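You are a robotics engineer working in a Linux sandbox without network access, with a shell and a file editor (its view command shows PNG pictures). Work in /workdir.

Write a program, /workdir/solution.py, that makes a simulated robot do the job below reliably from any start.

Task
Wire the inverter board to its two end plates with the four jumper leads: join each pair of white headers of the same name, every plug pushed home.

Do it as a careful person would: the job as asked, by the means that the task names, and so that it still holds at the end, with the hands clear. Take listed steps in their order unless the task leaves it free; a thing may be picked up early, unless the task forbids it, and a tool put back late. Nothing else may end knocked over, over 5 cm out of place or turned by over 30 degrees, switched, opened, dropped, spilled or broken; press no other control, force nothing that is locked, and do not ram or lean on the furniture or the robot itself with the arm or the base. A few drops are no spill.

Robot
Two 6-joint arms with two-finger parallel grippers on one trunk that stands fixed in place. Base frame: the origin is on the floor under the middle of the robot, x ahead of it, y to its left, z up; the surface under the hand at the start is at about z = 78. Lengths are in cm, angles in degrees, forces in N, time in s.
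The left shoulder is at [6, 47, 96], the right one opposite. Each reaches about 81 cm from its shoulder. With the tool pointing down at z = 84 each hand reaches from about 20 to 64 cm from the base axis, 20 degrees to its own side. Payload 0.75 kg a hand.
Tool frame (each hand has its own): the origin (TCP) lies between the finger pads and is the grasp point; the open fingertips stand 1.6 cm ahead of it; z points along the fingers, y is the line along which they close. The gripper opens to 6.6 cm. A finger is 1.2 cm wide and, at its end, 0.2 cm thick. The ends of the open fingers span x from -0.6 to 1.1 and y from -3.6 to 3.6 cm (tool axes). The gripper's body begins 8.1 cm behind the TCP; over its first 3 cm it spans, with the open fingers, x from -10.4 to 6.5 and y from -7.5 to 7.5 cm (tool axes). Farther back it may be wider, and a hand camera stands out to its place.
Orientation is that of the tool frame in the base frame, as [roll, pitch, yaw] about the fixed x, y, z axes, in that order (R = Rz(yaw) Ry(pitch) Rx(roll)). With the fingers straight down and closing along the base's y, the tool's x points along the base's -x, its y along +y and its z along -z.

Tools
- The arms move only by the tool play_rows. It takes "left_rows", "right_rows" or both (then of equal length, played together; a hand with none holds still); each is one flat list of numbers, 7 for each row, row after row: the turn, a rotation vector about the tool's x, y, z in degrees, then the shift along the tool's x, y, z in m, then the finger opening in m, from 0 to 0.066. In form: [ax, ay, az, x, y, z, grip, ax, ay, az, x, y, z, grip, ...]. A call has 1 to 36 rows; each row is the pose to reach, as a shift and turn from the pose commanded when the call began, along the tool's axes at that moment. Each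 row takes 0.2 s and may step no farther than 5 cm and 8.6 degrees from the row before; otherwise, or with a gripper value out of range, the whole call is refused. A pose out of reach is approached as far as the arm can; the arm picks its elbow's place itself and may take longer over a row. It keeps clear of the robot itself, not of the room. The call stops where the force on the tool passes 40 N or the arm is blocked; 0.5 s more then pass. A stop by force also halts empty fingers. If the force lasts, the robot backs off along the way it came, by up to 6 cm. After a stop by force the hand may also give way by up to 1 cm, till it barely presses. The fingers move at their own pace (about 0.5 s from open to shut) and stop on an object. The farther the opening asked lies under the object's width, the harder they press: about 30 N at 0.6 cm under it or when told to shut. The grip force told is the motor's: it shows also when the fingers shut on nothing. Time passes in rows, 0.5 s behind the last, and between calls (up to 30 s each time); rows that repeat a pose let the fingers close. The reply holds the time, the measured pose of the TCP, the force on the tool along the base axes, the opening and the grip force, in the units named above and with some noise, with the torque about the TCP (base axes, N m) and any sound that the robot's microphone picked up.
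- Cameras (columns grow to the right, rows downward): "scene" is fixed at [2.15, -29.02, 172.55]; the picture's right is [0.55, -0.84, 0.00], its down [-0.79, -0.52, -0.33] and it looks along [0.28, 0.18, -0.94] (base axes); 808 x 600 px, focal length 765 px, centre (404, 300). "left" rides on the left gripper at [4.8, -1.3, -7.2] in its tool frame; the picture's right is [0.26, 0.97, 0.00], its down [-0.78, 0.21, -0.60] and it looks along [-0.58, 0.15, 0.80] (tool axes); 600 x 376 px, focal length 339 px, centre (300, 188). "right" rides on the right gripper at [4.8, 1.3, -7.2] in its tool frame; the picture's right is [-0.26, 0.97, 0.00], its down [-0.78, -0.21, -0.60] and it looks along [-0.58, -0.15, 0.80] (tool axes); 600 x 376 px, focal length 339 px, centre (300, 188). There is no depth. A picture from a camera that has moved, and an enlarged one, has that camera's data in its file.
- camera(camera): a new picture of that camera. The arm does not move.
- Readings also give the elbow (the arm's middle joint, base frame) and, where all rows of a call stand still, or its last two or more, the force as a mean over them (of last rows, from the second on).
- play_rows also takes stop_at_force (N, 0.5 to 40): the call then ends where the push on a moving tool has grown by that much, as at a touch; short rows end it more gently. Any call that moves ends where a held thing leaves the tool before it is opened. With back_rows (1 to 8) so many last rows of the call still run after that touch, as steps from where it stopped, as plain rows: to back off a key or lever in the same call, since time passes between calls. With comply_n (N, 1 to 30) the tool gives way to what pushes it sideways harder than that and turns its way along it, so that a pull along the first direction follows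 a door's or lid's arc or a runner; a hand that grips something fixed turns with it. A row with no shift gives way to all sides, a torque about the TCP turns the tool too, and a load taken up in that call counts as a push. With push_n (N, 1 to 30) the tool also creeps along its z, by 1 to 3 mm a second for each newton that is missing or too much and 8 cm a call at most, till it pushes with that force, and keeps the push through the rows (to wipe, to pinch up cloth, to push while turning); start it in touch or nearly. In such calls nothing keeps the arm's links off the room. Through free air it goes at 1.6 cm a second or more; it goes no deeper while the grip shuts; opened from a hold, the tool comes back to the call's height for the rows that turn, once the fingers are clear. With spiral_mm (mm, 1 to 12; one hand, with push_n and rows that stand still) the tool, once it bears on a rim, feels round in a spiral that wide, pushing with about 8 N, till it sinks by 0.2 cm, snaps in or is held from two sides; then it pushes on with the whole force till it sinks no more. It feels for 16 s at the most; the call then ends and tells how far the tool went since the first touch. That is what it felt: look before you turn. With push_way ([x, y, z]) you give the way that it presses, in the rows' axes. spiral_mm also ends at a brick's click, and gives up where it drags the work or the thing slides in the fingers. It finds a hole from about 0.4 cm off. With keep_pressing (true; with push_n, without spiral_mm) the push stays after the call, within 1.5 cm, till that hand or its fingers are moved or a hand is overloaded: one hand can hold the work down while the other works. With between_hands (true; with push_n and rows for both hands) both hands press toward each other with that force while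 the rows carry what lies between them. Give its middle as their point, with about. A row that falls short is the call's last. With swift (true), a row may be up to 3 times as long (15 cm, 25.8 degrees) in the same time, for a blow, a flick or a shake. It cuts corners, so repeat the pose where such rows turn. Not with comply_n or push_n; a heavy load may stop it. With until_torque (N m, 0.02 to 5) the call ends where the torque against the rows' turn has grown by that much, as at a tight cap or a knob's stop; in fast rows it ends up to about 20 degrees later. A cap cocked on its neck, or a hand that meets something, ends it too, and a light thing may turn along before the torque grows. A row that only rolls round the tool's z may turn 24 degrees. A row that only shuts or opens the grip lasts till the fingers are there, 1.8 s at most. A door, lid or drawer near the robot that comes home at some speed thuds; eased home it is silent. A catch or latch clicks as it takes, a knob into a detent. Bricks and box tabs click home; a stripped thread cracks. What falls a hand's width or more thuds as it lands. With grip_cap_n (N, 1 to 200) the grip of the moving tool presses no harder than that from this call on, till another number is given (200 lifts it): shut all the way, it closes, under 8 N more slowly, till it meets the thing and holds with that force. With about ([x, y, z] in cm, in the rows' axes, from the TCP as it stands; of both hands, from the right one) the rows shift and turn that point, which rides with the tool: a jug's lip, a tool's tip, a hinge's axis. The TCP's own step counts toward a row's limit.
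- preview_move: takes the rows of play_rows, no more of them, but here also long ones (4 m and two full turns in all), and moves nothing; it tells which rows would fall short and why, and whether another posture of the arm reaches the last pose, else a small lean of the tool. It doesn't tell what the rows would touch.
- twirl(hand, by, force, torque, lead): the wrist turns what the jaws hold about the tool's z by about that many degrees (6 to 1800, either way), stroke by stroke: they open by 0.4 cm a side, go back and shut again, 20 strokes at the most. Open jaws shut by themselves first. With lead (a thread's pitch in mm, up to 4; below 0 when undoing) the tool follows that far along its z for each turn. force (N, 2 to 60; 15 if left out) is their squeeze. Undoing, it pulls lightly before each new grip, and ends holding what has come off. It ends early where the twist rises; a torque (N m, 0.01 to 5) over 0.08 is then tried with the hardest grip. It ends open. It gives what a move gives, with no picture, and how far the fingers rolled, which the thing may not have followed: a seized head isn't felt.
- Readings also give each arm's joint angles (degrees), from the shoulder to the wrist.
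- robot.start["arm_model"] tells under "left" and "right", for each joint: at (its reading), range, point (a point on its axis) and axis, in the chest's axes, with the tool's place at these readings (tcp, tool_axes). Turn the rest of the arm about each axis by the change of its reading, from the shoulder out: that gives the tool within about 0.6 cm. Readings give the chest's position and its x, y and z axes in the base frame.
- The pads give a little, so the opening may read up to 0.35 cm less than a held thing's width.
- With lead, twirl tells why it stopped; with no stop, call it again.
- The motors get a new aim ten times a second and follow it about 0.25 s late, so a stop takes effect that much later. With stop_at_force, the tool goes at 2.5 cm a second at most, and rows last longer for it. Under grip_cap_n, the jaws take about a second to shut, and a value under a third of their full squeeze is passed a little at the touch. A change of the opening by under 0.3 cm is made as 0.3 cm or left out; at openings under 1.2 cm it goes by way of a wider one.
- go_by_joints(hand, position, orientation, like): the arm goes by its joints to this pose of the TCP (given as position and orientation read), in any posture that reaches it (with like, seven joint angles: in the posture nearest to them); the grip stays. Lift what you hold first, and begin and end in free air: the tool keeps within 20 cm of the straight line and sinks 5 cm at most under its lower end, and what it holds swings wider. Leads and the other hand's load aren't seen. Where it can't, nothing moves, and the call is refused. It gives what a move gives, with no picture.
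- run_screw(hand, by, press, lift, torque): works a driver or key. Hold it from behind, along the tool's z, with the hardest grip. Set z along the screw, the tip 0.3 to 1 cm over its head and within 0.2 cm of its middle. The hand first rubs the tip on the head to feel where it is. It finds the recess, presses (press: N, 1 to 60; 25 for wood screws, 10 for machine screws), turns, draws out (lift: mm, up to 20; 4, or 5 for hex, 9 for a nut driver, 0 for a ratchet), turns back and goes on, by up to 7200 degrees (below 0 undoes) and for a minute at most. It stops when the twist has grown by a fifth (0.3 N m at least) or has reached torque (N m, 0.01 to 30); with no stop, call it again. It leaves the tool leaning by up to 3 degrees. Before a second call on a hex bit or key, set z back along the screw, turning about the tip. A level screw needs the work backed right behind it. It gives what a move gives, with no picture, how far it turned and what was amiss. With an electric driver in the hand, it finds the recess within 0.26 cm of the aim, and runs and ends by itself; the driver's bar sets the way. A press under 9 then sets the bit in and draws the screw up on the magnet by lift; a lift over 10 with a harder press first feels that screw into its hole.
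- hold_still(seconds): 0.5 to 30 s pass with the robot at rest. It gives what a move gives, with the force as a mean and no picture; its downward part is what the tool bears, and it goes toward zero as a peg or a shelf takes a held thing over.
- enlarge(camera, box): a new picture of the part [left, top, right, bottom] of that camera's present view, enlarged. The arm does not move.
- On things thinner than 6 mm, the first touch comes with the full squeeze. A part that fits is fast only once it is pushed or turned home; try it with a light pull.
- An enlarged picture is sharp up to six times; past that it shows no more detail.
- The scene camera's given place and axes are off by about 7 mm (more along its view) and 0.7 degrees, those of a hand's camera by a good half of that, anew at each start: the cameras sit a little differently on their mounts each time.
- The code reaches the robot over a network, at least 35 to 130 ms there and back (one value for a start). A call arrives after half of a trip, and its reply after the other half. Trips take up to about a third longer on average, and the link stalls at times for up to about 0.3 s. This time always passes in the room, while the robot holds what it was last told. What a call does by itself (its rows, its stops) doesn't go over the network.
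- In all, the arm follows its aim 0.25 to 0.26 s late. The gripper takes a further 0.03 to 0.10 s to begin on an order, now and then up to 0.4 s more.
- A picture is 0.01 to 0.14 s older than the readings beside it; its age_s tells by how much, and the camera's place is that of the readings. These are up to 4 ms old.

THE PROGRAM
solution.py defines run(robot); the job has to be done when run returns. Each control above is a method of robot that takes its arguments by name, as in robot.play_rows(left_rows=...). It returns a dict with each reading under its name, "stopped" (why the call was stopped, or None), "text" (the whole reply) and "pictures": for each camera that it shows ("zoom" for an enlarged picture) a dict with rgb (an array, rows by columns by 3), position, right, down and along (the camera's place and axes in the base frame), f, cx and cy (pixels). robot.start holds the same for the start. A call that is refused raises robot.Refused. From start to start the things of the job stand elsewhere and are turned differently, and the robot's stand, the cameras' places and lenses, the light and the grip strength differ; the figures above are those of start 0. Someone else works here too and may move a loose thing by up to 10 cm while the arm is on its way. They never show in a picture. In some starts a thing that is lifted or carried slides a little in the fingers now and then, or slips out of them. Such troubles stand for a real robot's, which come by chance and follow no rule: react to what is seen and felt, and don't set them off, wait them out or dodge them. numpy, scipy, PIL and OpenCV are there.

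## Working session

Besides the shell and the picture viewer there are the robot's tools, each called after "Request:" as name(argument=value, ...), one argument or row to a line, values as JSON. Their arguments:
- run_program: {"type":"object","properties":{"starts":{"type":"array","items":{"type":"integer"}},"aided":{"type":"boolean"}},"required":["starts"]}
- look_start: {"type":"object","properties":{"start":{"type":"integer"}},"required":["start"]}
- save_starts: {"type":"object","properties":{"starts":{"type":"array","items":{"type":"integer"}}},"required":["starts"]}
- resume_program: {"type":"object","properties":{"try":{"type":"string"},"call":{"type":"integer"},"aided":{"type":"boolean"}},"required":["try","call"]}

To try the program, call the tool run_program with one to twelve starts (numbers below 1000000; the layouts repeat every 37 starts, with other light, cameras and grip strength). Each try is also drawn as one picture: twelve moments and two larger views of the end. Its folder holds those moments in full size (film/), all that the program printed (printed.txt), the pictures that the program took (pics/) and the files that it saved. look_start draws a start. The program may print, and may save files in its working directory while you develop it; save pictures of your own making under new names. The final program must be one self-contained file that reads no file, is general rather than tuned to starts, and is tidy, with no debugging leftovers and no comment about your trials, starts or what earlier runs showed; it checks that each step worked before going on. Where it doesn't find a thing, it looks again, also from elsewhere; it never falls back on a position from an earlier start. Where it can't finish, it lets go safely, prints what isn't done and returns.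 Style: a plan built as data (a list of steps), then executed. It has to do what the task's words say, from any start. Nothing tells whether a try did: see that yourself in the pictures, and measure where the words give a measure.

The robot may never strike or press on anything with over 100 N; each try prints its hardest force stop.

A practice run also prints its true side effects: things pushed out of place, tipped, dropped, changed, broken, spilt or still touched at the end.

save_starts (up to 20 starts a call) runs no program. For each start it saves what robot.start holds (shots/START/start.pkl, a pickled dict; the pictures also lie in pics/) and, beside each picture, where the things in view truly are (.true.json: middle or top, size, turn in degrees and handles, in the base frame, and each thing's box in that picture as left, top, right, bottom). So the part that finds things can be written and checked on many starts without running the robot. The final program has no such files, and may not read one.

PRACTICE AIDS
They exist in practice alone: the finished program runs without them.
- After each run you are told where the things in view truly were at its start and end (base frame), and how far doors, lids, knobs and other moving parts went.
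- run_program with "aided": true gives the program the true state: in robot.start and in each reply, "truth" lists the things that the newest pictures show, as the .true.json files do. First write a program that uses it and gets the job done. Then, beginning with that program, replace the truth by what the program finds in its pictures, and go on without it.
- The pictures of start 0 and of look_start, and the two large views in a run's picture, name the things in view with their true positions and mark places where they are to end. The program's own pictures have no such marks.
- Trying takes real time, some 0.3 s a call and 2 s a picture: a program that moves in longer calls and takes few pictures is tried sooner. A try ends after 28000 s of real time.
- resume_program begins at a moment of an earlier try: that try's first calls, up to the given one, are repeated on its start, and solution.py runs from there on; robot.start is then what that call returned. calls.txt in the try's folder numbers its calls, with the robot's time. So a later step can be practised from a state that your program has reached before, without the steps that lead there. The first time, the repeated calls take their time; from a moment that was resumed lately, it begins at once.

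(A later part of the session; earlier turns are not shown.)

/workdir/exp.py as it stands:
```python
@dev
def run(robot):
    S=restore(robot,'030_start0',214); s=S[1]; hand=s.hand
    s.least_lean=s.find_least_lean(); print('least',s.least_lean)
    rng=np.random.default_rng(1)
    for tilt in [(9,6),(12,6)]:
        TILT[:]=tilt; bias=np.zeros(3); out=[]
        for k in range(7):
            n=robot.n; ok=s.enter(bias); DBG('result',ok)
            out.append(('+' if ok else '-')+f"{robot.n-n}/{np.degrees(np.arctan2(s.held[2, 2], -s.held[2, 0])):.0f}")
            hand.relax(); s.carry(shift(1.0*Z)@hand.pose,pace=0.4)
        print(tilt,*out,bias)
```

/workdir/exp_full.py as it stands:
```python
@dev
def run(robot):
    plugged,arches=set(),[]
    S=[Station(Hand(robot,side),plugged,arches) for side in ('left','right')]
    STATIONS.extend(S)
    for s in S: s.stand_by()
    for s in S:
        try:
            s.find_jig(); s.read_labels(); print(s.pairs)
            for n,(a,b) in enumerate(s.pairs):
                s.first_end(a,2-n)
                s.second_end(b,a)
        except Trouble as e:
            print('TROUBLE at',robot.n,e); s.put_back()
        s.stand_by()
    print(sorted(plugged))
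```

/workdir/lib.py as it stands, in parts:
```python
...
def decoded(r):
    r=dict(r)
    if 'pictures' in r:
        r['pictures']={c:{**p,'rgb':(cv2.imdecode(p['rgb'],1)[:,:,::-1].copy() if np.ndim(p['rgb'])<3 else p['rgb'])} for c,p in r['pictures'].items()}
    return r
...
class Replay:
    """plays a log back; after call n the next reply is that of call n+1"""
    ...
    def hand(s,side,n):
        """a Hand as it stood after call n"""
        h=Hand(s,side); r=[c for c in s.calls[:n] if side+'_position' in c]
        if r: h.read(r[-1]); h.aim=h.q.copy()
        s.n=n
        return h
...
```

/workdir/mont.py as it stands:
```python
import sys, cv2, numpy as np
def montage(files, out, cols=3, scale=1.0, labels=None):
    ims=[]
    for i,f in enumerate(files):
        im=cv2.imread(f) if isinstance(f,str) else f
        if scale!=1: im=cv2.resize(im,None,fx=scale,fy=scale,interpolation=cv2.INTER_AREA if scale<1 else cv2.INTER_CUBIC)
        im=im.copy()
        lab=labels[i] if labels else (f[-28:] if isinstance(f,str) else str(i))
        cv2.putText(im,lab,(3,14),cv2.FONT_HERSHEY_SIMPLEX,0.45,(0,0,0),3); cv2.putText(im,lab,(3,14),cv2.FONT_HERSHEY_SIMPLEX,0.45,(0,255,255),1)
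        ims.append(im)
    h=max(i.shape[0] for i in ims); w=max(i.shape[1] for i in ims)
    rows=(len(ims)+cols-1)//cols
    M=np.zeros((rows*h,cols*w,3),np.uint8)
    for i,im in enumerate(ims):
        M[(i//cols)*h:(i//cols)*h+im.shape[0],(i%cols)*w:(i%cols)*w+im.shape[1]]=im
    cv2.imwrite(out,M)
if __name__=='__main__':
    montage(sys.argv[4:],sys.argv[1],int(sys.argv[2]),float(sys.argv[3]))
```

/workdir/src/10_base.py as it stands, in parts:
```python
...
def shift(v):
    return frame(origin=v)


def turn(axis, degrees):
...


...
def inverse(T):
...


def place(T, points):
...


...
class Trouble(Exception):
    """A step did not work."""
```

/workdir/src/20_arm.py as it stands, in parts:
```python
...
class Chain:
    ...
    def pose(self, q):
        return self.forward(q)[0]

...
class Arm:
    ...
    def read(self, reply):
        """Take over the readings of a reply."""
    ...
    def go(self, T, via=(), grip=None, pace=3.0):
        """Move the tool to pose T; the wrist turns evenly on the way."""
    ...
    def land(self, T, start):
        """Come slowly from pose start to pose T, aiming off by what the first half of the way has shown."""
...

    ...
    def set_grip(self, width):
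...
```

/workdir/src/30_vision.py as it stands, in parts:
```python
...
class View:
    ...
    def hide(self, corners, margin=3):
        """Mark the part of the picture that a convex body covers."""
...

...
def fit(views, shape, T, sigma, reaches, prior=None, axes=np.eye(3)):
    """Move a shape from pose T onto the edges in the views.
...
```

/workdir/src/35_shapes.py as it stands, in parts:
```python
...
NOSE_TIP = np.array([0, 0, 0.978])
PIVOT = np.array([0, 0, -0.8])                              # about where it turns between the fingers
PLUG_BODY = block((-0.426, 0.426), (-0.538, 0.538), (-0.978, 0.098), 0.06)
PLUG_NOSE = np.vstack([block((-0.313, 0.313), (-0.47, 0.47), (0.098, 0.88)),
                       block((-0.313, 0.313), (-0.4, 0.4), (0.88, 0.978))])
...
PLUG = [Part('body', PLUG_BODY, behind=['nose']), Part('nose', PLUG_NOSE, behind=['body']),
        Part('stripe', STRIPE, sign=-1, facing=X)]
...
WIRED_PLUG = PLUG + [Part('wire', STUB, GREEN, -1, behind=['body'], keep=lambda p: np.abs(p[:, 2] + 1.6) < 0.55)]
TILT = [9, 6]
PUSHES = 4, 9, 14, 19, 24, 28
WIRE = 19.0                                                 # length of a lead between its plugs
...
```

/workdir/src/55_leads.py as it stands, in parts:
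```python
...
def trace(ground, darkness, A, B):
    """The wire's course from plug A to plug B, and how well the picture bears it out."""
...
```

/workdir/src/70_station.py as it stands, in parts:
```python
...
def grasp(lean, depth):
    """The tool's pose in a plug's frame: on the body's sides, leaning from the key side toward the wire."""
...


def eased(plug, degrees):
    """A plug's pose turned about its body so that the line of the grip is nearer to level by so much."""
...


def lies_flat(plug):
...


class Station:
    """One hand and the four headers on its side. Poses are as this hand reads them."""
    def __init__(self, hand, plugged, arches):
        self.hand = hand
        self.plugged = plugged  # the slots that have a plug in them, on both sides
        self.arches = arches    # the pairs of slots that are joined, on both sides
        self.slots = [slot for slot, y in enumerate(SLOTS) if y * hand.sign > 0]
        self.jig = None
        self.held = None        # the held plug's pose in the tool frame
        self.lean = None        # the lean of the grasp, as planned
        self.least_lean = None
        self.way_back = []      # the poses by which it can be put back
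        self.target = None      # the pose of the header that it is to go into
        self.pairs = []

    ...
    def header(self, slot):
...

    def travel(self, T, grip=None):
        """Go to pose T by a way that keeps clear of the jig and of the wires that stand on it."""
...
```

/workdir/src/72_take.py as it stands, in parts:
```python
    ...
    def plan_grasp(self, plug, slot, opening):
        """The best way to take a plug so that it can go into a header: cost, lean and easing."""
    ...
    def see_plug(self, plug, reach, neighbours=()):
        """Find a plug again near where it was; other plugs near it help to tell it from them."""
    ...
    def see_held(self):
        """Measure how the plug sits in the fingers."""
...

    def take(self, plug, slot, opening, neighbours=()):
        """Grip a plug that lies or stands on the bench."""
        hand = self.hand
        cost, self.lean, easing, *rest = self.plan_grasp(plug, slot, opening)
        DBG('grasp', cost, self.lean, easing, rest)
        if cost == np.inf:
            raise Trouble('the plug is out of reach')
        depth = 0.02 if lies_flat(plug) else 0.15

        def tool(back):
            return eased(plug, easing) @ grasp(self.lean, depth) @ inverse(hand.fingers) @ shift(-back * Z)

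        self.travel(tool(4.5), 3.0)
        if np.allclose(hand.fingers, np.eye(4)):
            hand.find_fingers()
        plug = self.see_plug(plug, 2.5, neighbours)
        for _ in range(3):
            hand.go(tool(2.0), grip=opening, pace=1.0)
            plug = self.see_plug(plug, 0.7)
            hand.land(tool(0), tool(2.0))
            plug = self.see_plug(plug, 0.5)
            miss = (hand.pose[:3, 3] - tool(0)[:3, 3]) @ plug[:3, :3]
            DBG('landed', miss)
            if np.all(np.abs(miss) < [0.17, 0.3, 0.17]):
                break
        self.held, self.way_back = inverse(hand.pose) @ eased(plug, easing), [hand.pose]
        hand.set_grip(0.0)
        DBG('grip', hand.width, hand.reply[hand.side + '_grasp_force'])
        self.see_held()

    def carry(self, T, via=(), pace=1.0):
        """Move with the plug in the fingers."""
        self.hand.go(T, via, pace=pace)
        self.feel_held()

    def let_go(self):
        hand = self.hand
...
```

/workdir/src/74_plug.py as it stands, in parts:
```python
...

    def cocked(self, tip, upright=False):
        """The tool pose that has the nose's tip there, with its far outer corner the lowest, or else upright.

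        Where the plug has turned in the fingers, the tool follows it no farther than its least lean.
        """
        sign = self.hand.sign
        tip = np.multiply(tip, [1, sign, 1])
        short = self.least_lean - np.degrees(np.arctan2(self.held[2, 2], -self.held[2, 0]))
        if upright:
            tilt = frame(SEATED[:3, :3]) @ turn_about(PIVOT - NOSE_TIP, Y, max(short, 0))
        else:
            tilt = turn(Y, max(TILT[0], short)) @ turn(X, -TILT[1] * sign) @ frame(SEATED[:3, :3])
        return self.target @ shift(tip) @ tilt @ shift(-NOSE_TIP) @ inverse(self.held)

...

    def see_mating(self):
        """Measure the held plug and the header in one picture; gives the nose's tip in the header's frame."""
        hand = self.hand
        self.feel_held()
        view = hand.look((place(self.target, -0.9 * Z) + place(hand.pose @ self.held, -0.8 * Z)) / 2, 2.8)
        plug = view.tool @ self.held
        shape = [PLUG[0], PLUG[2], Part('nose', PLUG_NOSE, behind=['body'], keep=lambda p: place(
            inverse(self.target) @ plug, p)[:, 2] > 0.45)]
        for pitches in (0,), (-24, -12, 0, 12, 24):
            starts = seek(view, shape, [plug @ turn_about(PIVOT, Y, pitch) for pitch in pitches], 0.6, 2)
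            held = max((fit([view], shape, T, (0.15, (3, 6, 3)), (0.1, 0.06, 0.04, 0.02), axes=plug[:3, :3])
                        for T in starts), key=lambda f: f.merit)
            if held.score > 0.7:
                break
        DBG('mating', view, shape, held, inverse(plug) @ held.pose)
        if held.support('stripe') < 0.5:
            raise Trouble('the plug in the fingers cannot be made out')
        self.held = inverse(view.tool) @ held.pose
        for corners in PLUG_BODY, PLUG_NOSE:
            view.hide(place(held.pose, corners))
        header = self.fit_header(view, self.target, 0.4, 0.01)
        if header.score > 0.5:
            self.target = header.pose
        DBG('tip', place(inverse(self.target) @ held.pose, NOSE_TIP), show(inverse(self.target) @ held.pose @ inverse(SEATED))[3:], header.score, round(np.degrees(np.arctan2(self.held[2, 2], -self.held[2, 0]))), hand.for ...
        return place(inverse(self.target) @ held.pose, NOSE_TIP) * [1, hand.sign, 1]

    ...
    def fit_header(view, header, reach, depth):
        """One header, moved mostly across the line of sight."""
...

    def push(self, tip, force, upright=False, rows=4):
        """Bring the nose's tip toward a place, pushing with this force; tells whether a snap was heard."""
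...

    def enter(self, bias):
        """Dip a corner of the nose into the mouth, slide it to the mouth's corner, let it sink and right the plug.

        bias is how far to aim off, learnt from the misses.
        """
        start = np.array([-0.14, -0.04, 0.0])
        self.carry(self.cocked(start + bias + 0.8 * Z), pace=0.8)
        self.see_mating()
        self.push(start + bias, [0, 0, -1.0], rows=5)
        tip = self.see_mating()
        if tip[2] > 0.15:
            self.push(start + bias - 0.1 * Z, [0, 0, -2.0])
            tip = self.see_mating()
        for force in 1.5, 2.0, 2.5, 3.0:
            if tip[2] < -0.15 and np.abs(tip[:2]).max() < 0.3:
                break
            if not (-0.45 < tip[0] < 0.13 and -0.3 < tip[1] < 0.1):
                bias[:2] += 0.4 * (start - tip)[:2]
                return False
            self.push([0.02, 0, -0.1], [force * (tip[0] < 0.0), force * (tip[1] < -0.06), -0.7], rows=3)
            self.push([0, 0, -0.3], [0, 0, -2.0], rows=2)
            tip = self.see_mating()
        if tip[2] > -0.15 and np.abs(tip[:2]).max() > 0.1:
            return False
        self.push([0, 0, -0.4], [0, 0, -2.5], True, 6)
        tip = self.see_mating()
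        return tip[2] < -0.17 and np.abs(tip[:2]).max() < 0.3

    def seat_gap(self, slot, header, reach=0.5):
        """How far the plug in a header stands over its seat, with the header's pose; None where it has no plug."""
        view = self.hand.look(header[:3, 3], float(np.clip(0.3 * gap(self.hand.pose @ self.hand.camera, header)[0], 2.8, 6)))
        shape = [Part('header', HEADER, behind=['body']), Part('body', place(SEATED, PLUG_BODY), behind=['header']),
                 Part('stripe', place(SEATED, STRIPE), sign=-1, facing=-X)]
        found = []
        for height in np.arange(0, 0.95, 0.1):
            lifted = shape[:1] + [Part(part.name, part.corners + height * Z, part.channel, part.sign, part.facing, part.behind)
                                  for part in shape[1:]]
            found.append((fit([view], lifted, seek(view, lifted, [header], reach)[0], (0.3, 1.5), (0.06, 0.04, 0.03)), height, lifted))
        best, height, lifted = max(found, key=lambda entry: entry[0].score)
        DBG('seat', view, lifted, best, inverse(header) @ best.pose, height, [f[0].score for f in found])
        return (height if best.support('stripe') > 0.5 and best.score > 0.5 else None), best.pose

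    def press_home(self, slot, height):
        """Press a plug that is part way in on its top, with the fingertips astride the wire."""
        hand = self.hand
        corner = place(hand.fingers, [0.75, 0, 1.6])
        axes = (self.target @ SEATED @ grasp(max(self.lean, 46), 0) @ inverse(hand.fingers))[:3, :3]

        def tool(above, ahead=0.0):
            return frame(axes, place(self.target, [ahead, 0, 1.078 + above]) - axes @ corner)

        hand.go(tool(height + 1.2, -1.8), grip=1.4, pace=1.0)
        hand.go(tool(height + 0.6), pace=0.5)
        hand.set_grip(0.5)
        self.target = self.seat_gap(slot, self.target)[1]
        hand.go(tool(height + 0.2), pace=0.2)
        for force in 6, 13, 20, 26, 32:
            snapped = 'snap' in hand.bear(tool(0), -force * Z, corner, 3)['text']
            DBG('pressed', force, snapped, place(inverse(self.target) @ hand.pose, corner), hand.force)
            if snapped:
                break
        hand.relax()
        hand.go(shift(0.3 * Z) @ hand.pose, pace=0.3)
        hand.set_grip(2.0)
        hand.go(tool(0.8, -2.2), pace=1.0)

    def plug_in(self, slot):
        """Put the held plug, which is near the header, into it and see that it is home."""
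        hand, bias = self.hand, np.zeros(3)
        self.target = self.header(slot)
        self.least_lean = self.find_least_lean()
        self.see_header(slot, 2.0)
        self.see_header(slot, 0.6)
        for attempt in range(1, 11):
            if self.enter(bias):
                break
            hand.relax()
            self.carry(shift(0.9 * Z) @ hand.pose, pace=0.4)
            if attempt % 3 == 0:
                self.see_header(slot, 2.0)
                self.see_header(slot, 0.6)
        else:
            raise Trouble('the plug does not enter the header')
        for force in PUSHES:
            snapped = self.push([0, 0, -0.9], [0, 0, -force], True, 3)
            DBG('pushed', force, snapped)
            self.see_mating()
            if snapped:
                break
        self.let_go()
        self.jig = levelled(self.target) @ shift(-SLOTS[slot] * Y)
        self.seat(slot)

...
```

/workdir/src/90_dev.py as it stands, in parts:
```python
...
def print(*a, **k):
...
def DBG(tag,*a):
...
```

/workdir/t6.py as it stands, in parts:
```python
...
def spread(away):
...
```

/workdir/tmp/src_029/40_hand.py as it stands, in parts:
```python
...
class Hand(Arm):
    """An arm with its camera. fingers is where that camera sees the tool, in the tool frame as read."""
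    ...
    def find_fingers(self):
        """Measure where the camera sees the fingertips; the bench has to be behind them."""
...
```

```bash
cd /workdir; grep -v mating runs/032_start0/trace.txt | cut -c1-90 | head -62
```

```text
least 34
[216] tip [-0.21  0.12  0.69] [ 6.45 11.01 -1.  ] 0.96 35 [-6.6 -4.1  3. ]
[218] tip [0.12 0.14 0.08] [5.23 8.29 0.14] 0.94 35 [-0.8 -1.8  6.7]
[221] tip [0.16 0.11 0.07] [ 5.57  8.64 -0.25] 0.93 35 [-7.7 -5.5 15.3]
[221] result False
[226] tip [-0.32  0.02  0.7 ] [ 5.97  9.57 -1.61] 0.86 34 [3.1 0.9 3.6]
[228] tip [-0.08 -0.   -0.2 ] [5.7  9.85 0.1 ] 0.89 34 [0.5 2.  7.1]
[230] tip [-0.05  0.   -0.31] [-0.27  0.88 -0.16] 0.85 33 [2.6 1.  5.4]
[230] result True
[235] tip [-0.22  0.09  0.69] [ 7.2   6.98 -1.4 ] 0.78 35 [-3.3 -0.2 -8.3]
[237] tip [-0.16  0.   -0.13] [5.33 8.46 0.32] 0.94 36 [-6.7 -3.4  4.6]
[240] tip [-0.11  0.01 -0.25] [ 4.33  9.59 -0.83] 0.93 35 [-5.9 -5.  10. ]
[242] tip [-0.07 -0.   -0.35] [-0.26  3.81  0.04] 0.92 32 [1.1 2.  6.4]
[242] result True
[247] tip [0.17 0.04 0.73] [ 7.25  2.78 -0.31] 0.78 38 [ 5.4  6.6 -8.2]
[249] tip [-0.2  -0.15  0.17] [ 5.85  9.12 -0.95] 0.95 37 [-3.6 -2.1 -3. ]
[251] tip [-0.16  0.01 -0.17] [ 5.5   8.49 -0.08] 0.95 38 [-3.4 -2.5  9.1]
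[253] tip [-0.07  0.01 -0.35] [-1.42  4.29 -0.14] 0.91 34 [-4.1 -2.  10.9]
[253] result True
[258] tip [0.05 0.16 0.82] [ 7.33  1.63 -0.22] 0.66 41 [ 5.3  6.7 -8.2]
[260] tip [-0.23  0.    0.1 ] [ 5.7   9.63 -0.29] 0.96 40 [-3.8 -1.4 -3.5]
[263] tip [-0.2   0.01 -0.12] [ 4.81 18.43 -0.51] 0.95 30 [-3.3  0.3  7.2]
[266] tip [-0.15  0.   -0.19] [ 5.16 15.64  0.37] 0.92 24 [-5.1 -1.4 10.7]
[268] tip [-0.14  0.01 -0.26] [ 0.43 10.66  0.38] 0.92 23 [2.5 0.9 8.1]
[268] result True
[273] tip [ 0.02 -0.06  0.86] [ 6.6   9.   -0.96] 0.94 25 [ 5.6  6.4 -8.6]
[275] tip [-0.18  0.    0.03] [ 5.88  7.6  -0.64] 0.91 26 [0.7 0.7 8.2]
[278] tip [-0.02 -0.01 -0.27] [ 4.26 12.22 -0.26] 0.91 22 [-9.4 -4.4 16.2]
[280] tip [-0.1   0.   -0.31] [ 1.05 13.53 -0.27] 0.91 20 [-4.1 -5.2 10.6]
[280] result True
[285] tip [0.04 0.03 0.86] [ 6.62 10.47 -0.86] 0.93 23 [ 3.9  5.7 -9.6]
[287] tip [-0.11 -0.   -0.04] [ 5.56  7.68 -0.63] 0.9 26 [ 3.7 -0.4  3.5]
[290] tip [-0.04 -0.01 -0.22] [ 4.47 10.63 -0.43] 0.9 24 [-4.7 -1.7 12.5]
[292] tip [-0.16  0.01 -0.3 ] [ 0.14 12.2  -0.21] 0.9 22 [-1.7 -4.6  7. ]
[292] result True
(9, 6) -7/35 +6/33 +9/32 +8/34 +12/23 +9/20 +9/22 [-0.12  0.03  0.  ]
[297] tip [0.26 0.15 0.75] [ 6.79  6.89 -0.83] 0.94 27 [ 4.5  5.6 -8.8]
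[299] tip [-0.03 -0.    0.06] [ 5.83 11.14 -0.32] 0.94 28 [-3.7 -1.4 -5. ]
[302] tip [ 0.09 -0.    0.12] [ 4.6  21.03  0.38] 0.83 18 [0.7 2.1 9.6]
[305] tip [0.1  0.01 0.09] [ 5.56 21.19  0.05] 0.93 12 [-3.  -1.1 14.4]
[308] tip [-0.04 -0.   -0.15] [ 5.86 24.56 -0.93] 0.94 9 [-1.   1.8 11.4]
[310] tip [-0.15  0.   -0.08] [ 1.63 14.82  0.14] 0.92 19 [ 4.  -0.1 -9.6]
[310] result False
[315] tip [-0.08  0.06  0.63] [ 5.01 14.08 -0.92] 0.95 20 [  3.9   6.6 -10.1]
[317] tip [ 0.13 -0.03  0.1 ] [ 5.57 13.27 -0.84] 0.93 20 [-2.3  0.3  7.5]
[320] tip [ 0.08 -0.03  0.06] [ 4.63 17.   -1.15] 0.94 17 [-6.  -3.3 17. ]
[323] tip [ 0.09 -0.03  0.09] [ 5.64 23.43  0.26] 0.93 10 [-0.9  1.8 13. ]
[326] tip [-0.03 -0.01 -0.16] [ 5.52 23.72 -0.19] 0.94 10 [-7.8 -0.1 15.8]
[328] tip [-0.12 -0.   -0.13] [ 1.12 19.9  -0.11] 0.92 14 [ 6.1 -1.2 -3.3]
[328] result False
[333] tip [-0.08  0.04  0.72] [ 5.67 23.23 -1.31] 0.93 11 [ 2.3  5.2 -6.6]
[335] tip [-0.07 -0.01 -0.13] [ 5.04 19.91 -0.9 ] 0.92 14 [-0.2 -2.6  6.4]
[338] tip [-0.03 -0.   -0.16] [ 4.88 21.97 -1.63] 0.94 12 [-2.9  0.9  9.9]
[340] tip [-0.14 -0.   -0.12] [ 1.3  15.82 -0.16] 0.92 18 [10.2  3.5 -5.3]
[340] result False
[345] tip [0.02 0.01 0.64] [ 5.6  15.33 -0.71] 0.93 19 [ 4.3  6.4 -9.3]
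[347] tip [-0.08 -0.   -0.03] [ 5.69 15.47 -0.91] 0.94 19 [2.6 0.6 4.1]
[350] tip [ 0.03 -0.01 -0.14] [ 4.44 16.93 -0.98] 0.94 17 [-5.2  2.   8.8]
[353] tip [ 0.02 -0.   -0.18] [ 5.55 18.43 -1.01] 0.92 15 [-3.8 -1.2 14.1]
[355] tip [-0.1  -0.   -0.17] [ 1.45 17.09  0.04] 0.91 17 [  7.6  -0.3 -12.3]
[355] result False
[360] tip [-0.14  0.03  0.67] [ 6.11 20.38 -0.75] 0.94 14 [ 5.   6.1 -8.7]
```

```bash
cd /workdir && cat > t8.py <<'EOF'
from lib import *
import re,sys
def frames(run):
    R=Replay(run); st={r[0]:r[1] for t,r in R.log if t=='state'}; calls={c['call']:c for c in R.calls}
    for line in open(f'runs/{run}/trace.txt'):
        m=re.match(r'\[(\d+)\] tip \[(.*?)\] \[(.*?)\]',line)
        if not m: continue
        n=int(m[1]); tip=np.array(m[2].split(),float); ang=np.array(m[3].split(),float)
        if n not in st: continue
        side=calls[n]['args']['camera']; a,b=st[n][side=='right']
        s=Station(Hand(R,side),set(),[]); s.__dict__.update(a); s.hand.__dict__.update(b)
        yield n,tip,ang,s,decoded(calls[n])['pictures']['zoom']
if __name__=='__main__':
  for run in sys.argv[1:]:
    print(run)
    for n,tip,ang,s,pic in frames(run):
        if tip[2]>-0.25 or abs(ang[0])>2.5: continue
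        view=s.hand.view(pic); plug=view.tool@s.held
        shape = [PLUG[0], PLUG[2]]
        pf=fit([view],shape,plug,(0.15,(3,6,3)),(0.04,0.02),axes=plug[:3,:3])
        for c in PLUG_BODY,PLUG_NOSE: view.hide(place(plug,c))
        f=Station.fit_header(view,s.target,0.1,0.5)
        print(n,s.hand.side[0],tip,'free',place(inverse(f.pose)@plug,NOSE_TIP),f'{f.score:.2f} bloom {f.bloom:.2f} {pf.bloom:.2f} spread {f.spread[0]:.3f} {pf.spread[0]:.3f}', 'plug in fingers',place(inverse(s.hand.fingers)@s.held,PIVOT))
EOF
python3 t8.py 031_start0 032_start0 030_start1 029_start0 | awk 'NR%2==1 || NF<3'
```

```text
031_start0
78 l [ 0.02  0.01 -0.29] free [ 0.    0.   -0.29] 0.95 bloom 0.01 0.08 spread 0.049 0.028 plug in fingers [0.27 0.   1.52]
102 l [ 0.04  0.01 -0.31] free [-0.01  0.01 -0.3 ] 0.95 bloom 0.01 0.08 spread 0.049 0.027 plug in fingers [ 0.27 -0.    1.52]
126 l [ 0.07  0.01 -0.35] free [ 0.02  0.   -0.33] 0.95 bloom 0.00 0.12 spread 0.047 0.025 plug in fingers [ 0.27 -0.    1.49]
156 l [ 0.03  0.01 -0.28] free [ 0.01  0.   -0.27] 0.95 bloom 0.00 0.09 spread 0.048 0.025 plug in fingers [ 0.26 -0.    1.46]
189 l [ 0.03  0.01 -0.3 ] free [-0.    0.01 -0.28] 0.95 bloom 0.00 0.12 spread 0.048 0.024 plug in fingers [ 0.33 -0.01  1.54]
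219 l [ 0.06  0.01 -0.32] free [ 0.02  0.   -0.3 ] 0.94 bloom 0.01 0.10 spread 0.047 0.025 plug in fingers [ 0.32 -0.    1.49]
032_start0
230 r [-0.05  0.   -0.31] free [-0.17  0.01 -0.27] 0.89 bloom -0.02 0.21 spread 0.042 0.027 plug in fingers [ 0.14 -0.01  1.51]
253 r [-0.07  0.01 -0.35] free [-0.07  0.01 -0.35] 0.91 bloom -0.00 0.06 spread 0.039 0.024 plug in fingers [ 0.22 -0.    1.44]
280 r [-0.1   0.   -0.31] free [-0.13  0.01 -0.3 ] 0.91 bloom -0.00 0.06 spread 0.037 0.033 plug in fingers [ 0.22 -0.    1.43]
030_start1
76 l [ 0.02  0.01 -0.55] free [-0.05  0.   -0.52] 0.94 bloom -0.00 0.07 spread 0.046 0.028 plug in fingers [ 0.23 -0.    1.42]
029_start0
59 l [ 0.03  0.   -0.41] free [-0.01 -0.   -0.4 ] 0.83 bloom -0.02 0.09 spread 0.047 0.029 plug in fingers [ 0.21 -0.    1.45]
102 l [ 0.01  0.   -0.27] free [-0.03 -0.01 -0.26] 0.95 bloom 0.00 0.07 spread 0.042 0.024 plug in fingers [0.13 0.   1.25]
106 l [ 0.02  0.   -0.49] free [-0.02 -0.   -0.47] 0.90 bloom -0.00 0.10 spread 0.042 0.025 plug in fingers [0.13 0.   1.24]
110 l [ 0.   -0.   -0.88] free [-0.03 -0.01 -0.86] 0.86 bloom 0.00 0.11 spread 0.044 0.026 plug in fingers [0.1  0.   1.17]
169 l [ 0.05  0.01 -0.6 ] free [ 0.02  0.01 -0.6 ] 0.77 bloom -0.01 0.10 spread 0.048 0.030 plug in fingers [ 0.22 -0.    1.37]
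212 l [ 0.03  0.   -0.27] free [-0.   -0.   -0.25] 0.95 bloom -0.00 0.07 spread 0.041 0.024 plug in fingers [0.21 0.   1.38]
216 l [ 0.04  0.   -0.47] free [ 0.01 -0.   -0.45] 0.95 bloom -0.01 0.03 spread 0.043 0.027 plug in fingers [0.2  0.   1.36]
276 r [-0.09  0.   -0.26] free [-0.06  0.   -0.27] 0.91 bloom -0.01 0.04 spread 0.040 0.027 plug in fingers [ 0.07 -0.01  1.36]
280 r [-0.1  -0.01 -0.69] free [-0.15 -0.   -0.68] 0.87 bloom -0.02 0.11 spread 0.039 0.029 plug in fingers [ 0.05 -0.    1.32]
```

```bash
cd /workdir && cat > ed.py <<'EOF'
def sub(path, old, new, count=1):
    path='/workdir/src/'+path
    s=open(path).read()
    assert s.count(old)>=1, (path, old)
    open(path,'w').write(s.replace(old,new,count))
def between(path,a,b,new):
    path='/workdir/src/'+path
    s=open(path).read(); i=s.index(a); j=s.index(b,i) if b else len(s)
    open(path,'w').write(s[:i]+new+s[j:])
EOF
python3 - <<'EOF'
import sys; sys.path.insert(0,'/workdir')
from ed import *
P='74_plug.py'
sub(P,"short = self.least_lean - np.degrees(np.arctan2(self.held[2, 2], -self.held[2, 0]))","short = self.least_lean - self.held_lean()")
sub(P,"turn(Y, max(TILT[0], short)) @ turn(X, -TILT[1] * sign)","turn(Y, max(9, short)) @ turn(X, -6 * sign)")
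sub('35_shapes.py',"TILT = [9, 6]\n","")
sub(P,"round(np.degrees(np.arctan2(self.held[2, 2], -self.held[2, 0])))","round(self.held_lean())")
sub(P,"    def cocked(",'''    def held_lean(self):
        return np.degrees(np.arctan2(self.held[2, 2], -self.held[2, 0]))

    def cocked(''')
sub(P,"header = self.fit_header(view, self.target, 0.4, 0.01)\n        if header.score > 0.5:","header = self.fit_header(view, self.target, 0.4, 0.03)\n        if header.score > 0.8:")
between(P,"    def enter","    def seat_gap",'''    def enter(self, bias):
        """Dip a corner of the nose into the mouth, slide it to the mouth's far wall and let it sink.

        bias is how far to aim off, learnt from the misses. Gives the place of the tip, or None.
        """
        start = np.array([-0.17, -0.04, 0.0])
        self.carry(self.cocked(start + bias + 0.8 * Z), pace=0.8)
        self.see_mating()
        self.push(start + bias, [0, 0, -1.0], rows=5)
        tip = self.see_mating()
        if tip[2] > 0.12:
            self.push(start + bias - 0.1 * Z, [0, 0, -2.0])
            tip = self.see_mating()
        lean = self.held_lean()
        for force in 0.8, 1.4, 2.0, 2.6:
            if tip[2] < -0.15 and np.abs(tip[:2]).max() < 0.3:
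                return tip
            if not (-0.5 < tip[0] < 0.12 and -0.3 < tip[1] < 0.1):
                bias[:2] += 0.4 * (start - tip)[:2]
                return None
            short = [tip[0] < 0.02 and tip[2] > -0.1 and self.held_lean() > lean - 2.5, tip[1] < -0.06]
            if any(short):
                self.push([min(tip[0] + 0.15 * short[0], 0.03), 0, -0.1], [force * short[0], (force + 0.7) * short[1], -0.7], rows=3)
            self.push([min(tip[0] + 0.1 * short[0], 0), 0, -0.3], [0, 0, -2.0], rows=2)
            tip = self.see_mating()
            if not any(short):
                break
        return tip if tip[2] < 0.03 and abs(tip[1]) < 0.08 and abs(tip[0]) < 0.25 else None

    def right_plug(self, tip):
        """Stand the plug up in the mouth; tells whether it is in. A pull turns it back between the fingers."""
        for pull in 0, 2, 3.5:
            self.push([np.clip(tip[0], -0.15, 0.05), 0, -0.4], [-pull, 0, -2.5], True, 6)
            tip = self.see_mating()
            if tip[2] > -0.05 or (self.target[:3, 0] @ self.hand.pose[:3, :3] @ self.held[:3, 2]) > -0.09:
                break
        if tip[2] > -0.17 or np.abs(tip[:2]).max() > 0.3:
            return False
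        ray = place(inverse(self.target), (self.hand.pose @ self.hand.camera)[:3, 3])
        self.target = self.target @ shift(ray * tip[0] / ray[0])
        return True

''')
sub(P,"""            if self.enter(bias):
                break
""","""            tip = self.enter(bias)
            if tip is not None and self.right_plug(tip):
                break
""")
sub(P,"header = self.fit_header(view, self.target, 0.4, 0.03)","header = self.fit_header(view, self.target, 0.4, depth)")
sub(P,"def see_mating(self):","def see_mating(self, depth=0.03):")
sub(P,"""            self.see_mating()
            if snapped:""","""            self.see_mating(0.005)
            if snapped:""")
T='72_take.py'
between(T,"    def take(","    def carry(",'''    def take(self, plug, slot, opening, neighbours=()):
        """Grip a plug that lies or stands on the bench."""
        hand = self.hand

        def planned():
            cost, lean, easing, *rest = self.plan_grasp(plug, slot, opening)
            DBG('grasp', cost, lean, easing, rest)
            if cost == np.inf:
                raise Trouble('the plug is out of reach')
            return lean, easing

        def tool(back):
            depth = 0.02 if lies_flat(plug) else 0.12
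            return eased(plug, easing) @ grasp(lean, depth) @ inverse(hand.fingers) @ shift(-back * Z)

        lean, easing = planned()
        self.travel(tool(4.5), 3.0)
        if np.allclose(hand.fingers, np.eye(4)):
            hand.find_fingers()
        plug = self.see_plug(plug, 2.5, neighbours)
        lean, easing = planned()
        for _ in range(3):
            hand.go(tool(2.2), grip=opening, pace=1.0)
            plug = self.see_plug(plug, 0.7)
            hand.land(tool(0), tool(2.2))
            plug = self.see_plug(plug, 0.5)
            miss = (hand.pose[:3, 3] - tool(0)[:3, 3]) @ plug[:3, :3]
            DBG('landed', miss)
            if np.all(np.abs(miss) < [0.17, 0.35, 0.17]):
                break
        self.held, self.way_back = inverse(hand.pose) @ eased(plug, easing), [hand.pose]
        hand.set_grip(0.0)
        DBG('grip', hand.width, hand.reply[hand.side + '_grasp_force'])
        self.see_held()

''')
sub('70_station.py',"        self.lean = None        # the lean of the grasp, as planned\n        self.least_lean = None\n","        self.least_lean = None  # the flattest that the tool may lie at the header\n")
sub(P,"grasp(max(self.lean, 46), 0)","grasp(max(self.least_lean, 46), 0)")
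EOF
cp exp_full.py exp.py; ./build.sh; cat > tr.sh <<'EOF'
#!/bin/bash
# short digest of a trace
grep -v "mating\|\] jig\|\] face\|options\|truth\|\] plug 0.[89]\|\] header 0.[89]\|\] held 0.[89]\|fingers 0.9" runs/$1/trace.txt | cut -c1-${2:-120}
EOF
chmod +x tr.sh
```

```text
(no output)
```

Request:
run_program(
  starts=[0,1,4,5],
)

```text
start 0: the program ran to its end; ended at 411 s after 370 calls; force stops 0; side effects: none; picture: runs/033_start0/film.png
truly, at the start (base frame, cm): jumper lead middle [28.3, 3.2, 78.2]; white jumper plug middle [27.5, 13.7, 78.4], turned -176.0 degrees; white jumper plug middle [29.1, -7.2, 78.4], turned 4.0 degrees; jumper lead middle [31.2, -34.7, 78.2]; white jumper plug middle [28.7, -24.5, 78.4], turned -167.0 degrees; white jumper plug middle [33.6, -44.9, 78.4], turned 13.0 degrees; jumper lead middle [30.4, -0.9, 78.2]; white jumper plug middle [29.8, 9.6, 78.4], turned -177.0 degrees; white jumper plug middle [31.0, -11.4, 78.4], turned 3.0 degrees; jumper lead middle [32.4, -29.9, 78.2]; white jumper plug middle [30.0, -19.7, 78.4], turned -167.0 degrees; white jumper plug middle [34.8, -40.1, 78.4], turned 13.0 degrees; wiring chart middle [53.1, -3.5, 84.2], turned -90.0 degrees; fan plate of the leaning inverter of the left stac middle [61.4, 1.1, 79.8], turned -90.0 degrees; ink pad middle [59.0, 13.8, 78.8], turned -90.0 degrees; fan rotor of the leaning inverter of the left stac middle [62.7, 1.1, 80.4], turned to 0.0 degrees (shut 0.0, open 360.0)
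truly, at the end (base frame, cm): jumper lead middle [39.3, -0.1, 85.6]; white jumper plug middle [38.8, 5.0, 80.7], turned -90.0 degrees; white jumper plug middle [38.8, -5.0, 80.7], turned -89.0 degrees; jumper lead middle [39.3, -21.9, 85.6]; white jumper plug middle [38.8, -17.0, 80.7], turned -89.0 degrees; white jumper plug middle [38.8, -27.0, 80.7], turned -88.0 degrees; jumper lead middle [38.1, -5.1, 83.7]; white jumper plug middle [38.8, 1.0, 80.7], turned -90.0 degrees; white jumper plug middle [35.2, -12.7, 79.0], turned -92.0 degrees; jumper lead middle [39.6, -25.8, 85.6]; white jumper plug middle [38.8, -21.0, 80.8], turned -90.0 degrees; white jumper plug middle [38.8, -31.0, 80.7], turned -89.0 degrees; ink pad middle [59.0, 13.8, 78.8], turned -90.0 degrees; red rocker switch of the inverter in work middle [61.8, -38.3, 79.8], turned to -11.0 degrees (shut -11.0, open 11.0); wiring chart middle [53.1, -3.5, 84.2], turned -90.0 degrees; outlet plate of the inverter in work middle [63.8, -41.5, 79.1], turned 90.0 degrees
truly, parts that move: fan rotor of the leaning inverter of the left stac turns from 0 (shut) to 360 (open) degrees: 0 at the start, 0 to 0 on the way, 0 at the end; red rocker switch of the inverter in work turns from -11 (shut) to 11 (open) degrees: -11 at the start, -11 to -11 on the way, -11 at the end
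TROUBLE at 169 the left hand cannot reach [ 34.7 -10.   81. ]

start 1: the program ran to its end; ended at 241 s after 230 calls; force stops 0; side effects: none; picture: runs/033_start1/film.png
truly, at the start (base frame, cm): jumper lead middle [27.8, 11.8, 78.2]; white jumper plug middle [28.5, 22.3, 78.4], turned 176.0 degrees; white jumper plug middle [27.1, 1.4, 78.4], turned -4.0 degrees; jumper lead middle [26.6, -16.6, 78.2]; white jumper plug middle [26.5, -6.1, 78.4], turned -180.0 degrees; white jumper plug middle [26.6, -27.0, 78.4], turned 0.0 degrees; jumper lead middle [33.7, 13.2, 78.2]; white jumper plug middle [35.7, 23.5, 78.4], turned 169.0 degrees; white jumper plug middle [31.8, 2.9, 78.4], turned -11.0 degrees; jumper lead middle [33.5, -17.9, 78.2]; white jumper plug middle [30.4, -7.9, 78.4], turned -163.0 degrees; white jumper plug middle [36.6, -27.9, 78.4], turned 17.0 degrees; wiring chart middle [53.1, 6.5, 84.2], turned -90.0 degrees; route card middle [53.8, -13.0, 78.1], turned -87.0 degrees; terminal knob middle [57.8, 13.5, 79.1], turned -90.0 degrees; fan plate of the leaning inverter of the left stac middle [61.4, 11.1, 79.8], turned -90.0 degrees
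truly, at the end (base frame, cm): jumper lead middle [39.2, 9.9, 85.6]; white jumper plug middle [38.8, 15.0, 80.8], turned -90.0 degrees; white jumper plug middle [38.8, 5.0, 80.8], turned -90.0 degrees; jumper lead middle [39.3, -15.9, 85.6]; white jumper plug middle [38.8, -11.0, 80.7], turned -91.0 degrees; white jumper plug middle [38.8, -21.0, 80.7], turned -91.0 degrees; jumper lead middle [33.7, 13.2, 78.2]; white jumper plug middle [35.7, 23.5, 78.4], turned 169.0 degrees; white jumper plug middle [31.8, 2.9, 78.4], turned -11.0 degrees; jumper lead middle [33.5, -17.9, 78.2]; white jumper plug middle [30.4, -7.9, 78.4], turned -163.0 degrees; white jumper plug middle [36.6, -27.9, 78.4], turned 17.0 degrees; ink pad middle [59.0, 23.8, 78.8], turned -90.0 degrees; red rocker switch of the inverter in work middle [61.8, -28.3, 79.8], turned to -11.0 degrees (shut -11.0, open 11.0); wiring chart middle [53.1, 6.5, 84.2], turned -90.0 degrees; terminal knob middle [57.8, 13.5, 79.1], turned -90.0 degrees
truly, parts that move: red rocker switch of the inverter in work turns from -11 (shut) to 11 (open) degrees: -11 at the start, -11 to -11 on the way, -11 at the end
TROUBLE at 112 the plug is out of reach
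TROUBLE at 229 the plug is out of reach

start 4: the program ran to its end; ended at 285 s after 243 calls; force stops 0; side effects: none; picture: runs/033_start4/film.png
truly, at the start (base frame, cm): jumper lead middle [42.8, -4.6, 78.2]; white jumper plug middle [44.8, 5.6, 78.4], turned 169.0 degrees; white jumper plug middle [40.7, -14.9, 78.4], turned -11.0 degrees; jumper lead middle [44.8, -27.2, 78.2]; white jumper plug middle [45.2, -16.7, 78.4], turned 178.0 degrees; white jumper plug middle [44.4, -37.6, 78.4], turned -2.0 degrees; jumper lead middle [48.2, 0.3, 78.2]; white jumper plug middle [47.9, 10.8, 78.4], turned -179.0 degrees; white jumper plug middle [48.5, -10.2, 78.4], turned 1.0 degrees; jumper lead middle [49.7, -31.1, 78.2]; white jumper plug middle [46.1, -21.2, 78.4], turned -160.0 degrees; white jumper plug middle [53.3, -40.9, 78.4], turned 20.0 degrees; wiring chart middle [68.1, -3.5, 84.2], turned -90.0 degrees; route card middle [68.8, -23.0, 78.1], turned -87.0 degrees; ink pad middle [74.0, 13.8, 78.8], turned -90.0 degrees
truly, at the end (base frame, cm): jumper lead middle [42.8, -4.6, 78.2]; white jumper plug middle [44.8, 5.6, 78.4], turned 169.0 degrees; white jumper plug middle [40.7, -14.9, 78.4], turned -11.0 degrees; jumper lead middle [54.4, -25.9, 85.6]; white jumper plug middle [53.8, -21.0, 80.7], turned -90.0 degrees; white jumper plug middle [53.8, -31.0, 80.7], turned -90.0 degrees; jumper lead middle [48.2, 0.3, 78.2]; white jumper plug middle [47.9, 10.8, 78.4], turned -179.0 degrees; white jumper plug middle [48.5, -10.2, 78.4], turned 1.0 degrees; jumper lead middle [53.4, -21.0, 83.8]; white jumper plug middle [50.7, -13.5, 79.0], turned -96.0 degrees; white jumper plug middle [53.8, -27.0, 80.7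], turned -90.0 degrees; red rocker switch of the inverter in work middle [76.8, -38.3, 79.8], turned to -11.0 degrees (shut -11.0, open 11.0); outlet plate of the inverter in work middle [78.8, -41.5, 79.1], turned 90.0 degrees; ink pad middle [74.0, 13.8, 78.8], turned -90.0 degrees; route card middle [68.8, -23.0, 78.1], turned -87.0 degrees
truly, parts that move: red rocker switch of the inverter in work turns from -11 (shut) to 11 (open) degrees: -11 at the start, -11 to -11 on the way, -11 at the end; fan rotor of the flat inverter of the left stack turns from 0 (shut) to 360 (open) degrees: 0 at the start, 0 to 0 on the way, 0 at the end
TROUBLE at 32 the jig was not found
TROUBLE at 242 the plug is not where it was seen

start 5: the program ran to its end; ended at 295 s after 253 calls; force stops 0; side effects: none; picture: runs/033_start5/film.png
truly, at the start (base frame, cm): jumper lead middle [40.3, 8.4, 78.2]; white jumper plug middle [40.3, 18.8, 78.4], turned 180.0 degrees; white jumper plug middle [40.3, -2.1, 78.4], turned 0.0 degrees; jumper lead middle [43.8, -16.3, 78.2]; white jumper plug middle [41.7, -6.0, 78.4], turned -169.0 degrees; white jumper plug middle [45.8, -26.6, 78.4], turned 11.0 degrees; jumper lead middle [44.3, 13.1, 78.2]; white jumper plug middle [46.8, 23.3, 78.4], turned 166.0 degrees; white jumper plug middle [41.8, 3.0, 78.4], turned -14.0 degrees; jumper lead middle [45.9, 0.9, 78.2]; white jumper plug middle [45.1, 11.4, 78.4], turned -176.0 degrees; white jumper plug middle [46.7, -9.5, 78.4], turned 4.0 degrees; route card middle [68.8, -8.0, 78.1], turned -87.0 degrees
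truly, at the end (base frame, cm): jumper lead middle [53.0, 9.7, 83.9]; white jumper plug middle [53.8, 16.0, 80.7], turned -88.0 degrees; white jumper plug middle [50.1, 2.5, 79.1], turned -94.0 degrees; jumper lead middle [53.6, -10.0, 83.8]; white jumper plug middle [50.5, -2.8, 79.0], turned -97.0 degrees; white jumper plug middle [53.8, -16.0, 80.7], turned -90.0 degrees; jumper lead middle [54.3, 14.9, 85.6]; white jumper plug middle [53.8, 20.0, 80.7], turned -88.0 degrees; white jumper plug middle [53.8, 10.0, 80.7], turned -90.0 degrees; jumper lead middle [45.9, 0.9, 78.2]; white jumper plug middle [45.1, 11.4, 78.4], turned -176.0 degrees; white jumper plug middle [46.7, -9.5, 78.4], turned 4.0 degrees; ink pad middle [74.0, 28.8, 78.8], turned -90.0 degrees; red rocker switch of the inverter in work middle [76.8, -23.3, 79.8], turned to -11.0 degrees (shut -11.0, open 11.0); outlet plate of the inverter in work middle [78.8, -26.5, 79.1], turned 90.0 degrees; route card middle [68.8, -8.0, 78.1], turned -87.0 degrees
truly, parts that move: red rocker switch of the inverter in work turns from -11 (shut) to 11 (open) degrees: -11 at the start, -11 to -11 on the way, -11 at the end
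TROUBLE at 183 the header is not where it was seen
TROUBLE at 252 the plug is not where it was seen
```

```bash
cd /workdir; for s in 0 1 4 5; do echo "== $s"; grep -B7 TROUBLE runs/033_start$s/trace.txt | cut -c1-165; done; cat > ins.py <<'EOF'
import sys,re,glob
for run in sorted(sum([glob.glob(f'/workdir/runs/{a}*') for a in sys.argv[1:]],[])):
    out=[];n=0;f=0;lean=[]
    for l in open(run+'/trace.txt'):
        m=re.match(r'\[\d+\] tip \[.*?\] \[.*?\] \S+ (-?\d+)',l)
        if m and not f: n+=1; lean.append(int(m[1]))
        if '] pushed' in l or '] pressed' in l: f=l.split()[2]+('' if 'True' in l else '!')+('p' if 'pressed' in l else '')
        if '] seat' in l and n:
            h=l.split(']')[2].split()[0]; out.append(f'{n}l/{lean[0]}>{lean[-1]}/{f}N/{h}'); n=0;f=0;lean=[]
    print(run[-13:].split('/')[-1],*out,f'(open {n})' if n else '')
EOF
python3 ins.py 033
```

```text
== 0
[159] plug 0.96 [-0.05 -0.01 -0.01 -0.01  0.41 -0.19]
[162] plug 0.94 [ 0.01 -0.02 -0.02 -0.02  0.2  -0.02]
[162] landed [-0.   -0.04  0.26]
[164] plug 0.96 [ 0.02 -0.05  0.09  1.64  0.06  3.06]
[167] plug 0.92 [-0.12 -0.23  0.09  1.22  0.26 -8.96]
[167] landed [ 0.17  0.57 -0.01]
[169] plug 0.89 [ 0.2   0.01  0.21  3.66 -0.21 14.89]
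TROUBLE at 169 the left hand cannot reach [ 34.7 -10.   81. ]
== 1
[98] pushed 9 True
[99] tip [ 0.03  0.01 -0.83] [0.32 0.04 0.09] 0.86 39 [ 2.3 -8.7  5.5]
[104] seat 0.91 [ 0.11  0.02 -0.16  0.3  -0.45 -0.5 ] 0.1 [0.78 0.91 0.79 0.73 0.69 0.68 0.5  0.47 0.48 0.48]
[112] jig 0.73 [40.46 -3.73 81.8  -2.2  -1.63  2.63]
[112] leads 4 [(array([-5., 16.]), 2, 0.79, 0)]
[112] options [(inf, array([-3.2 , 26.53])), (inf, array([-7.06,  6.08]))]
[112] grasp inf 26 0 [-0.17 30.79  0.  ]
TROUBLE at 112 the plug is out of reach
--
[215] pushed 4 True
[216] tip [ 0.04 -0.01 -0.88] [-0.74  0.   -0.29] 0.88 38 [-7.  -6.2 14.7]
[221] seat 0.91 [-0.02 -0.01  0.05 -0.51  0.49 -0.57] 0.0 [0.91 0.75 0.69 0.64 0.74 0.65 0.52 0.53 0.52 0.5 ]
[229] jig 0.97 [41.02 -4.73 79.45 -1.71 -0.39 -3.4 ]
[229] leads 4 [(array([ -5., -15.]), 2, 0.87, 0), (array([-5., 18.]), 2, 0.58, 0)]
[229] options [(inf, array([ -2.28, -24.99])), (inf, array([-8.47, -5.17]))]
[229] grasp inf 26 0 [-0.8  22.99  0.  ]
TROUBLE at 229 the plug is out of reach
== 4
[8] jig 0.70 [ 52.15 -12.84  81.68   1.1   -2.57  -1.37]
[14] jig 0.65 [ 52.59 -13.6   80.85   0.11  -0.83  -1.59]
[20] jig 0.64 [ 52.67 -14.09  81.01   0.07  -1.37  -1.82]
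[26] jig 0.61 [ 52.09 -13.98  80.64  -0.04  -1.48  -1.93]
[32] jig 0.69 [ 52.86 -13.71  81.05   0.08  -1.07  -1.53]
TROUBLE at 32 the jig was not found
--
[231] seat 0.92 [-0.    0.08  0.05  0.21 -0.24  0.26] 0.0 [0.92 0.75 0.77 0.57 0.64 0.66 0.5  0.48 0.47 0.44]
[234] jig 0.94 [ 53.21 -13.06  80.06  -4.54  -2.69   4.89] [0 1 3 4 5 6 7]
[235] ends [(array([ 50.27, -13.99,  78.43]), array([-0.13,  0.48, -0.87]), array([-0.99, -0.07,  0.12]), 0.74)] [-3.07 -0.54 -1.55]
[235] grasp 0.49 40 0 [ 1.29 13.28  0.29]
[238] plug 0.91 [-0.46  0.67 -0.08  2.75 10.75 -3.37]
[238] grasp 0.48 46 0 [ 1.6  12.37  0.38]
[242] plug 0.20 [-0.25 -0.69  0.34 -4.41 -3.28  6.82]
TROUBLE at 242 the plug is not where it was seen
== 5
[174] plug 0.89 [ 0.07 -0.   -0.04 -0.27  0.27  0.18]
[174] landed [-0.1   0.13  0.1 ]
[175] grip 0.95 30.9
[176] held 0.86 [-0.02  0.06  0.06  2.99  0.9   0.47]
[179] held 0.87 [ 0.    0.   -0.   -0.07  0.04 -0.14]
[180] header 0.55 [-2.09 -0.67 -0.26 -4.29  2.88  0.51] [0.09 0.04 0.1 ]
[183] header 0.33 [-0.02  0.18 -0.02  0.33  1.39  0.01] [0.02 0.01 0.02]
TROUBLE at 183 the header is not where it was seen
--
[244] seat 0.93 [-0.09 -0.08  0.09 -0.24  0.1  -0.57] 0.0 [0.93 0.78 0.7  0.71 0.63 0.56 0.53 0.53 0.53 0.5 ]
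[247] jig 0.88 [54.73  1.04 79.82 -2.57 -0.69 -0.36] [1 2 3 4 5 6 7]
[248] ends [(array([51.49, -3.84, 78.42]), array([-0.17,  0.5 , -0.85]), array([-0.98,  0.01,  0.2 ]), 0.75)] [-3.23 -4.82 -1.58]
[248] grasp 0.21 40 0 [ 1.48 14.73  0.34]
[250] plug 0.87 [ 0.28 -0.33 -0.2   1.82 13.4  -0.18]
[250] grasp 0.08 40 0 [ 2.05 18.65  0.41]
[252] plug 0.16 [ 0.49  0.57  0.24  1.63 -6.28 -1.57]
TROUBLE at 252 the plug is not where it was seen
033_start0 4l/33>32/9N/0.0 5l/39>38/19N/0.0 4l/25>24/9N/0.0 4l/42>37/9N/0.0 3l/51>49/4N/0.0 7l/40>24/14N/0.0 4l/45>44/9N/0.0 
033_start1 4l/32>31/9N/0.0 4l/40>39/9N/0.1 7l/36>25/19N/0.0 4l/40>38/4N/0.0 
033_start4 12l/44>53/28!N/0.0 3l/46>45/14N/0.0 5l/25>20/19N/0.0 
033_start5 4l/40>42/14N/0.0 7l/47>44/9N/0.0 4l/33>30/14N/0.0 4l/40>35/4N/0.0 
```

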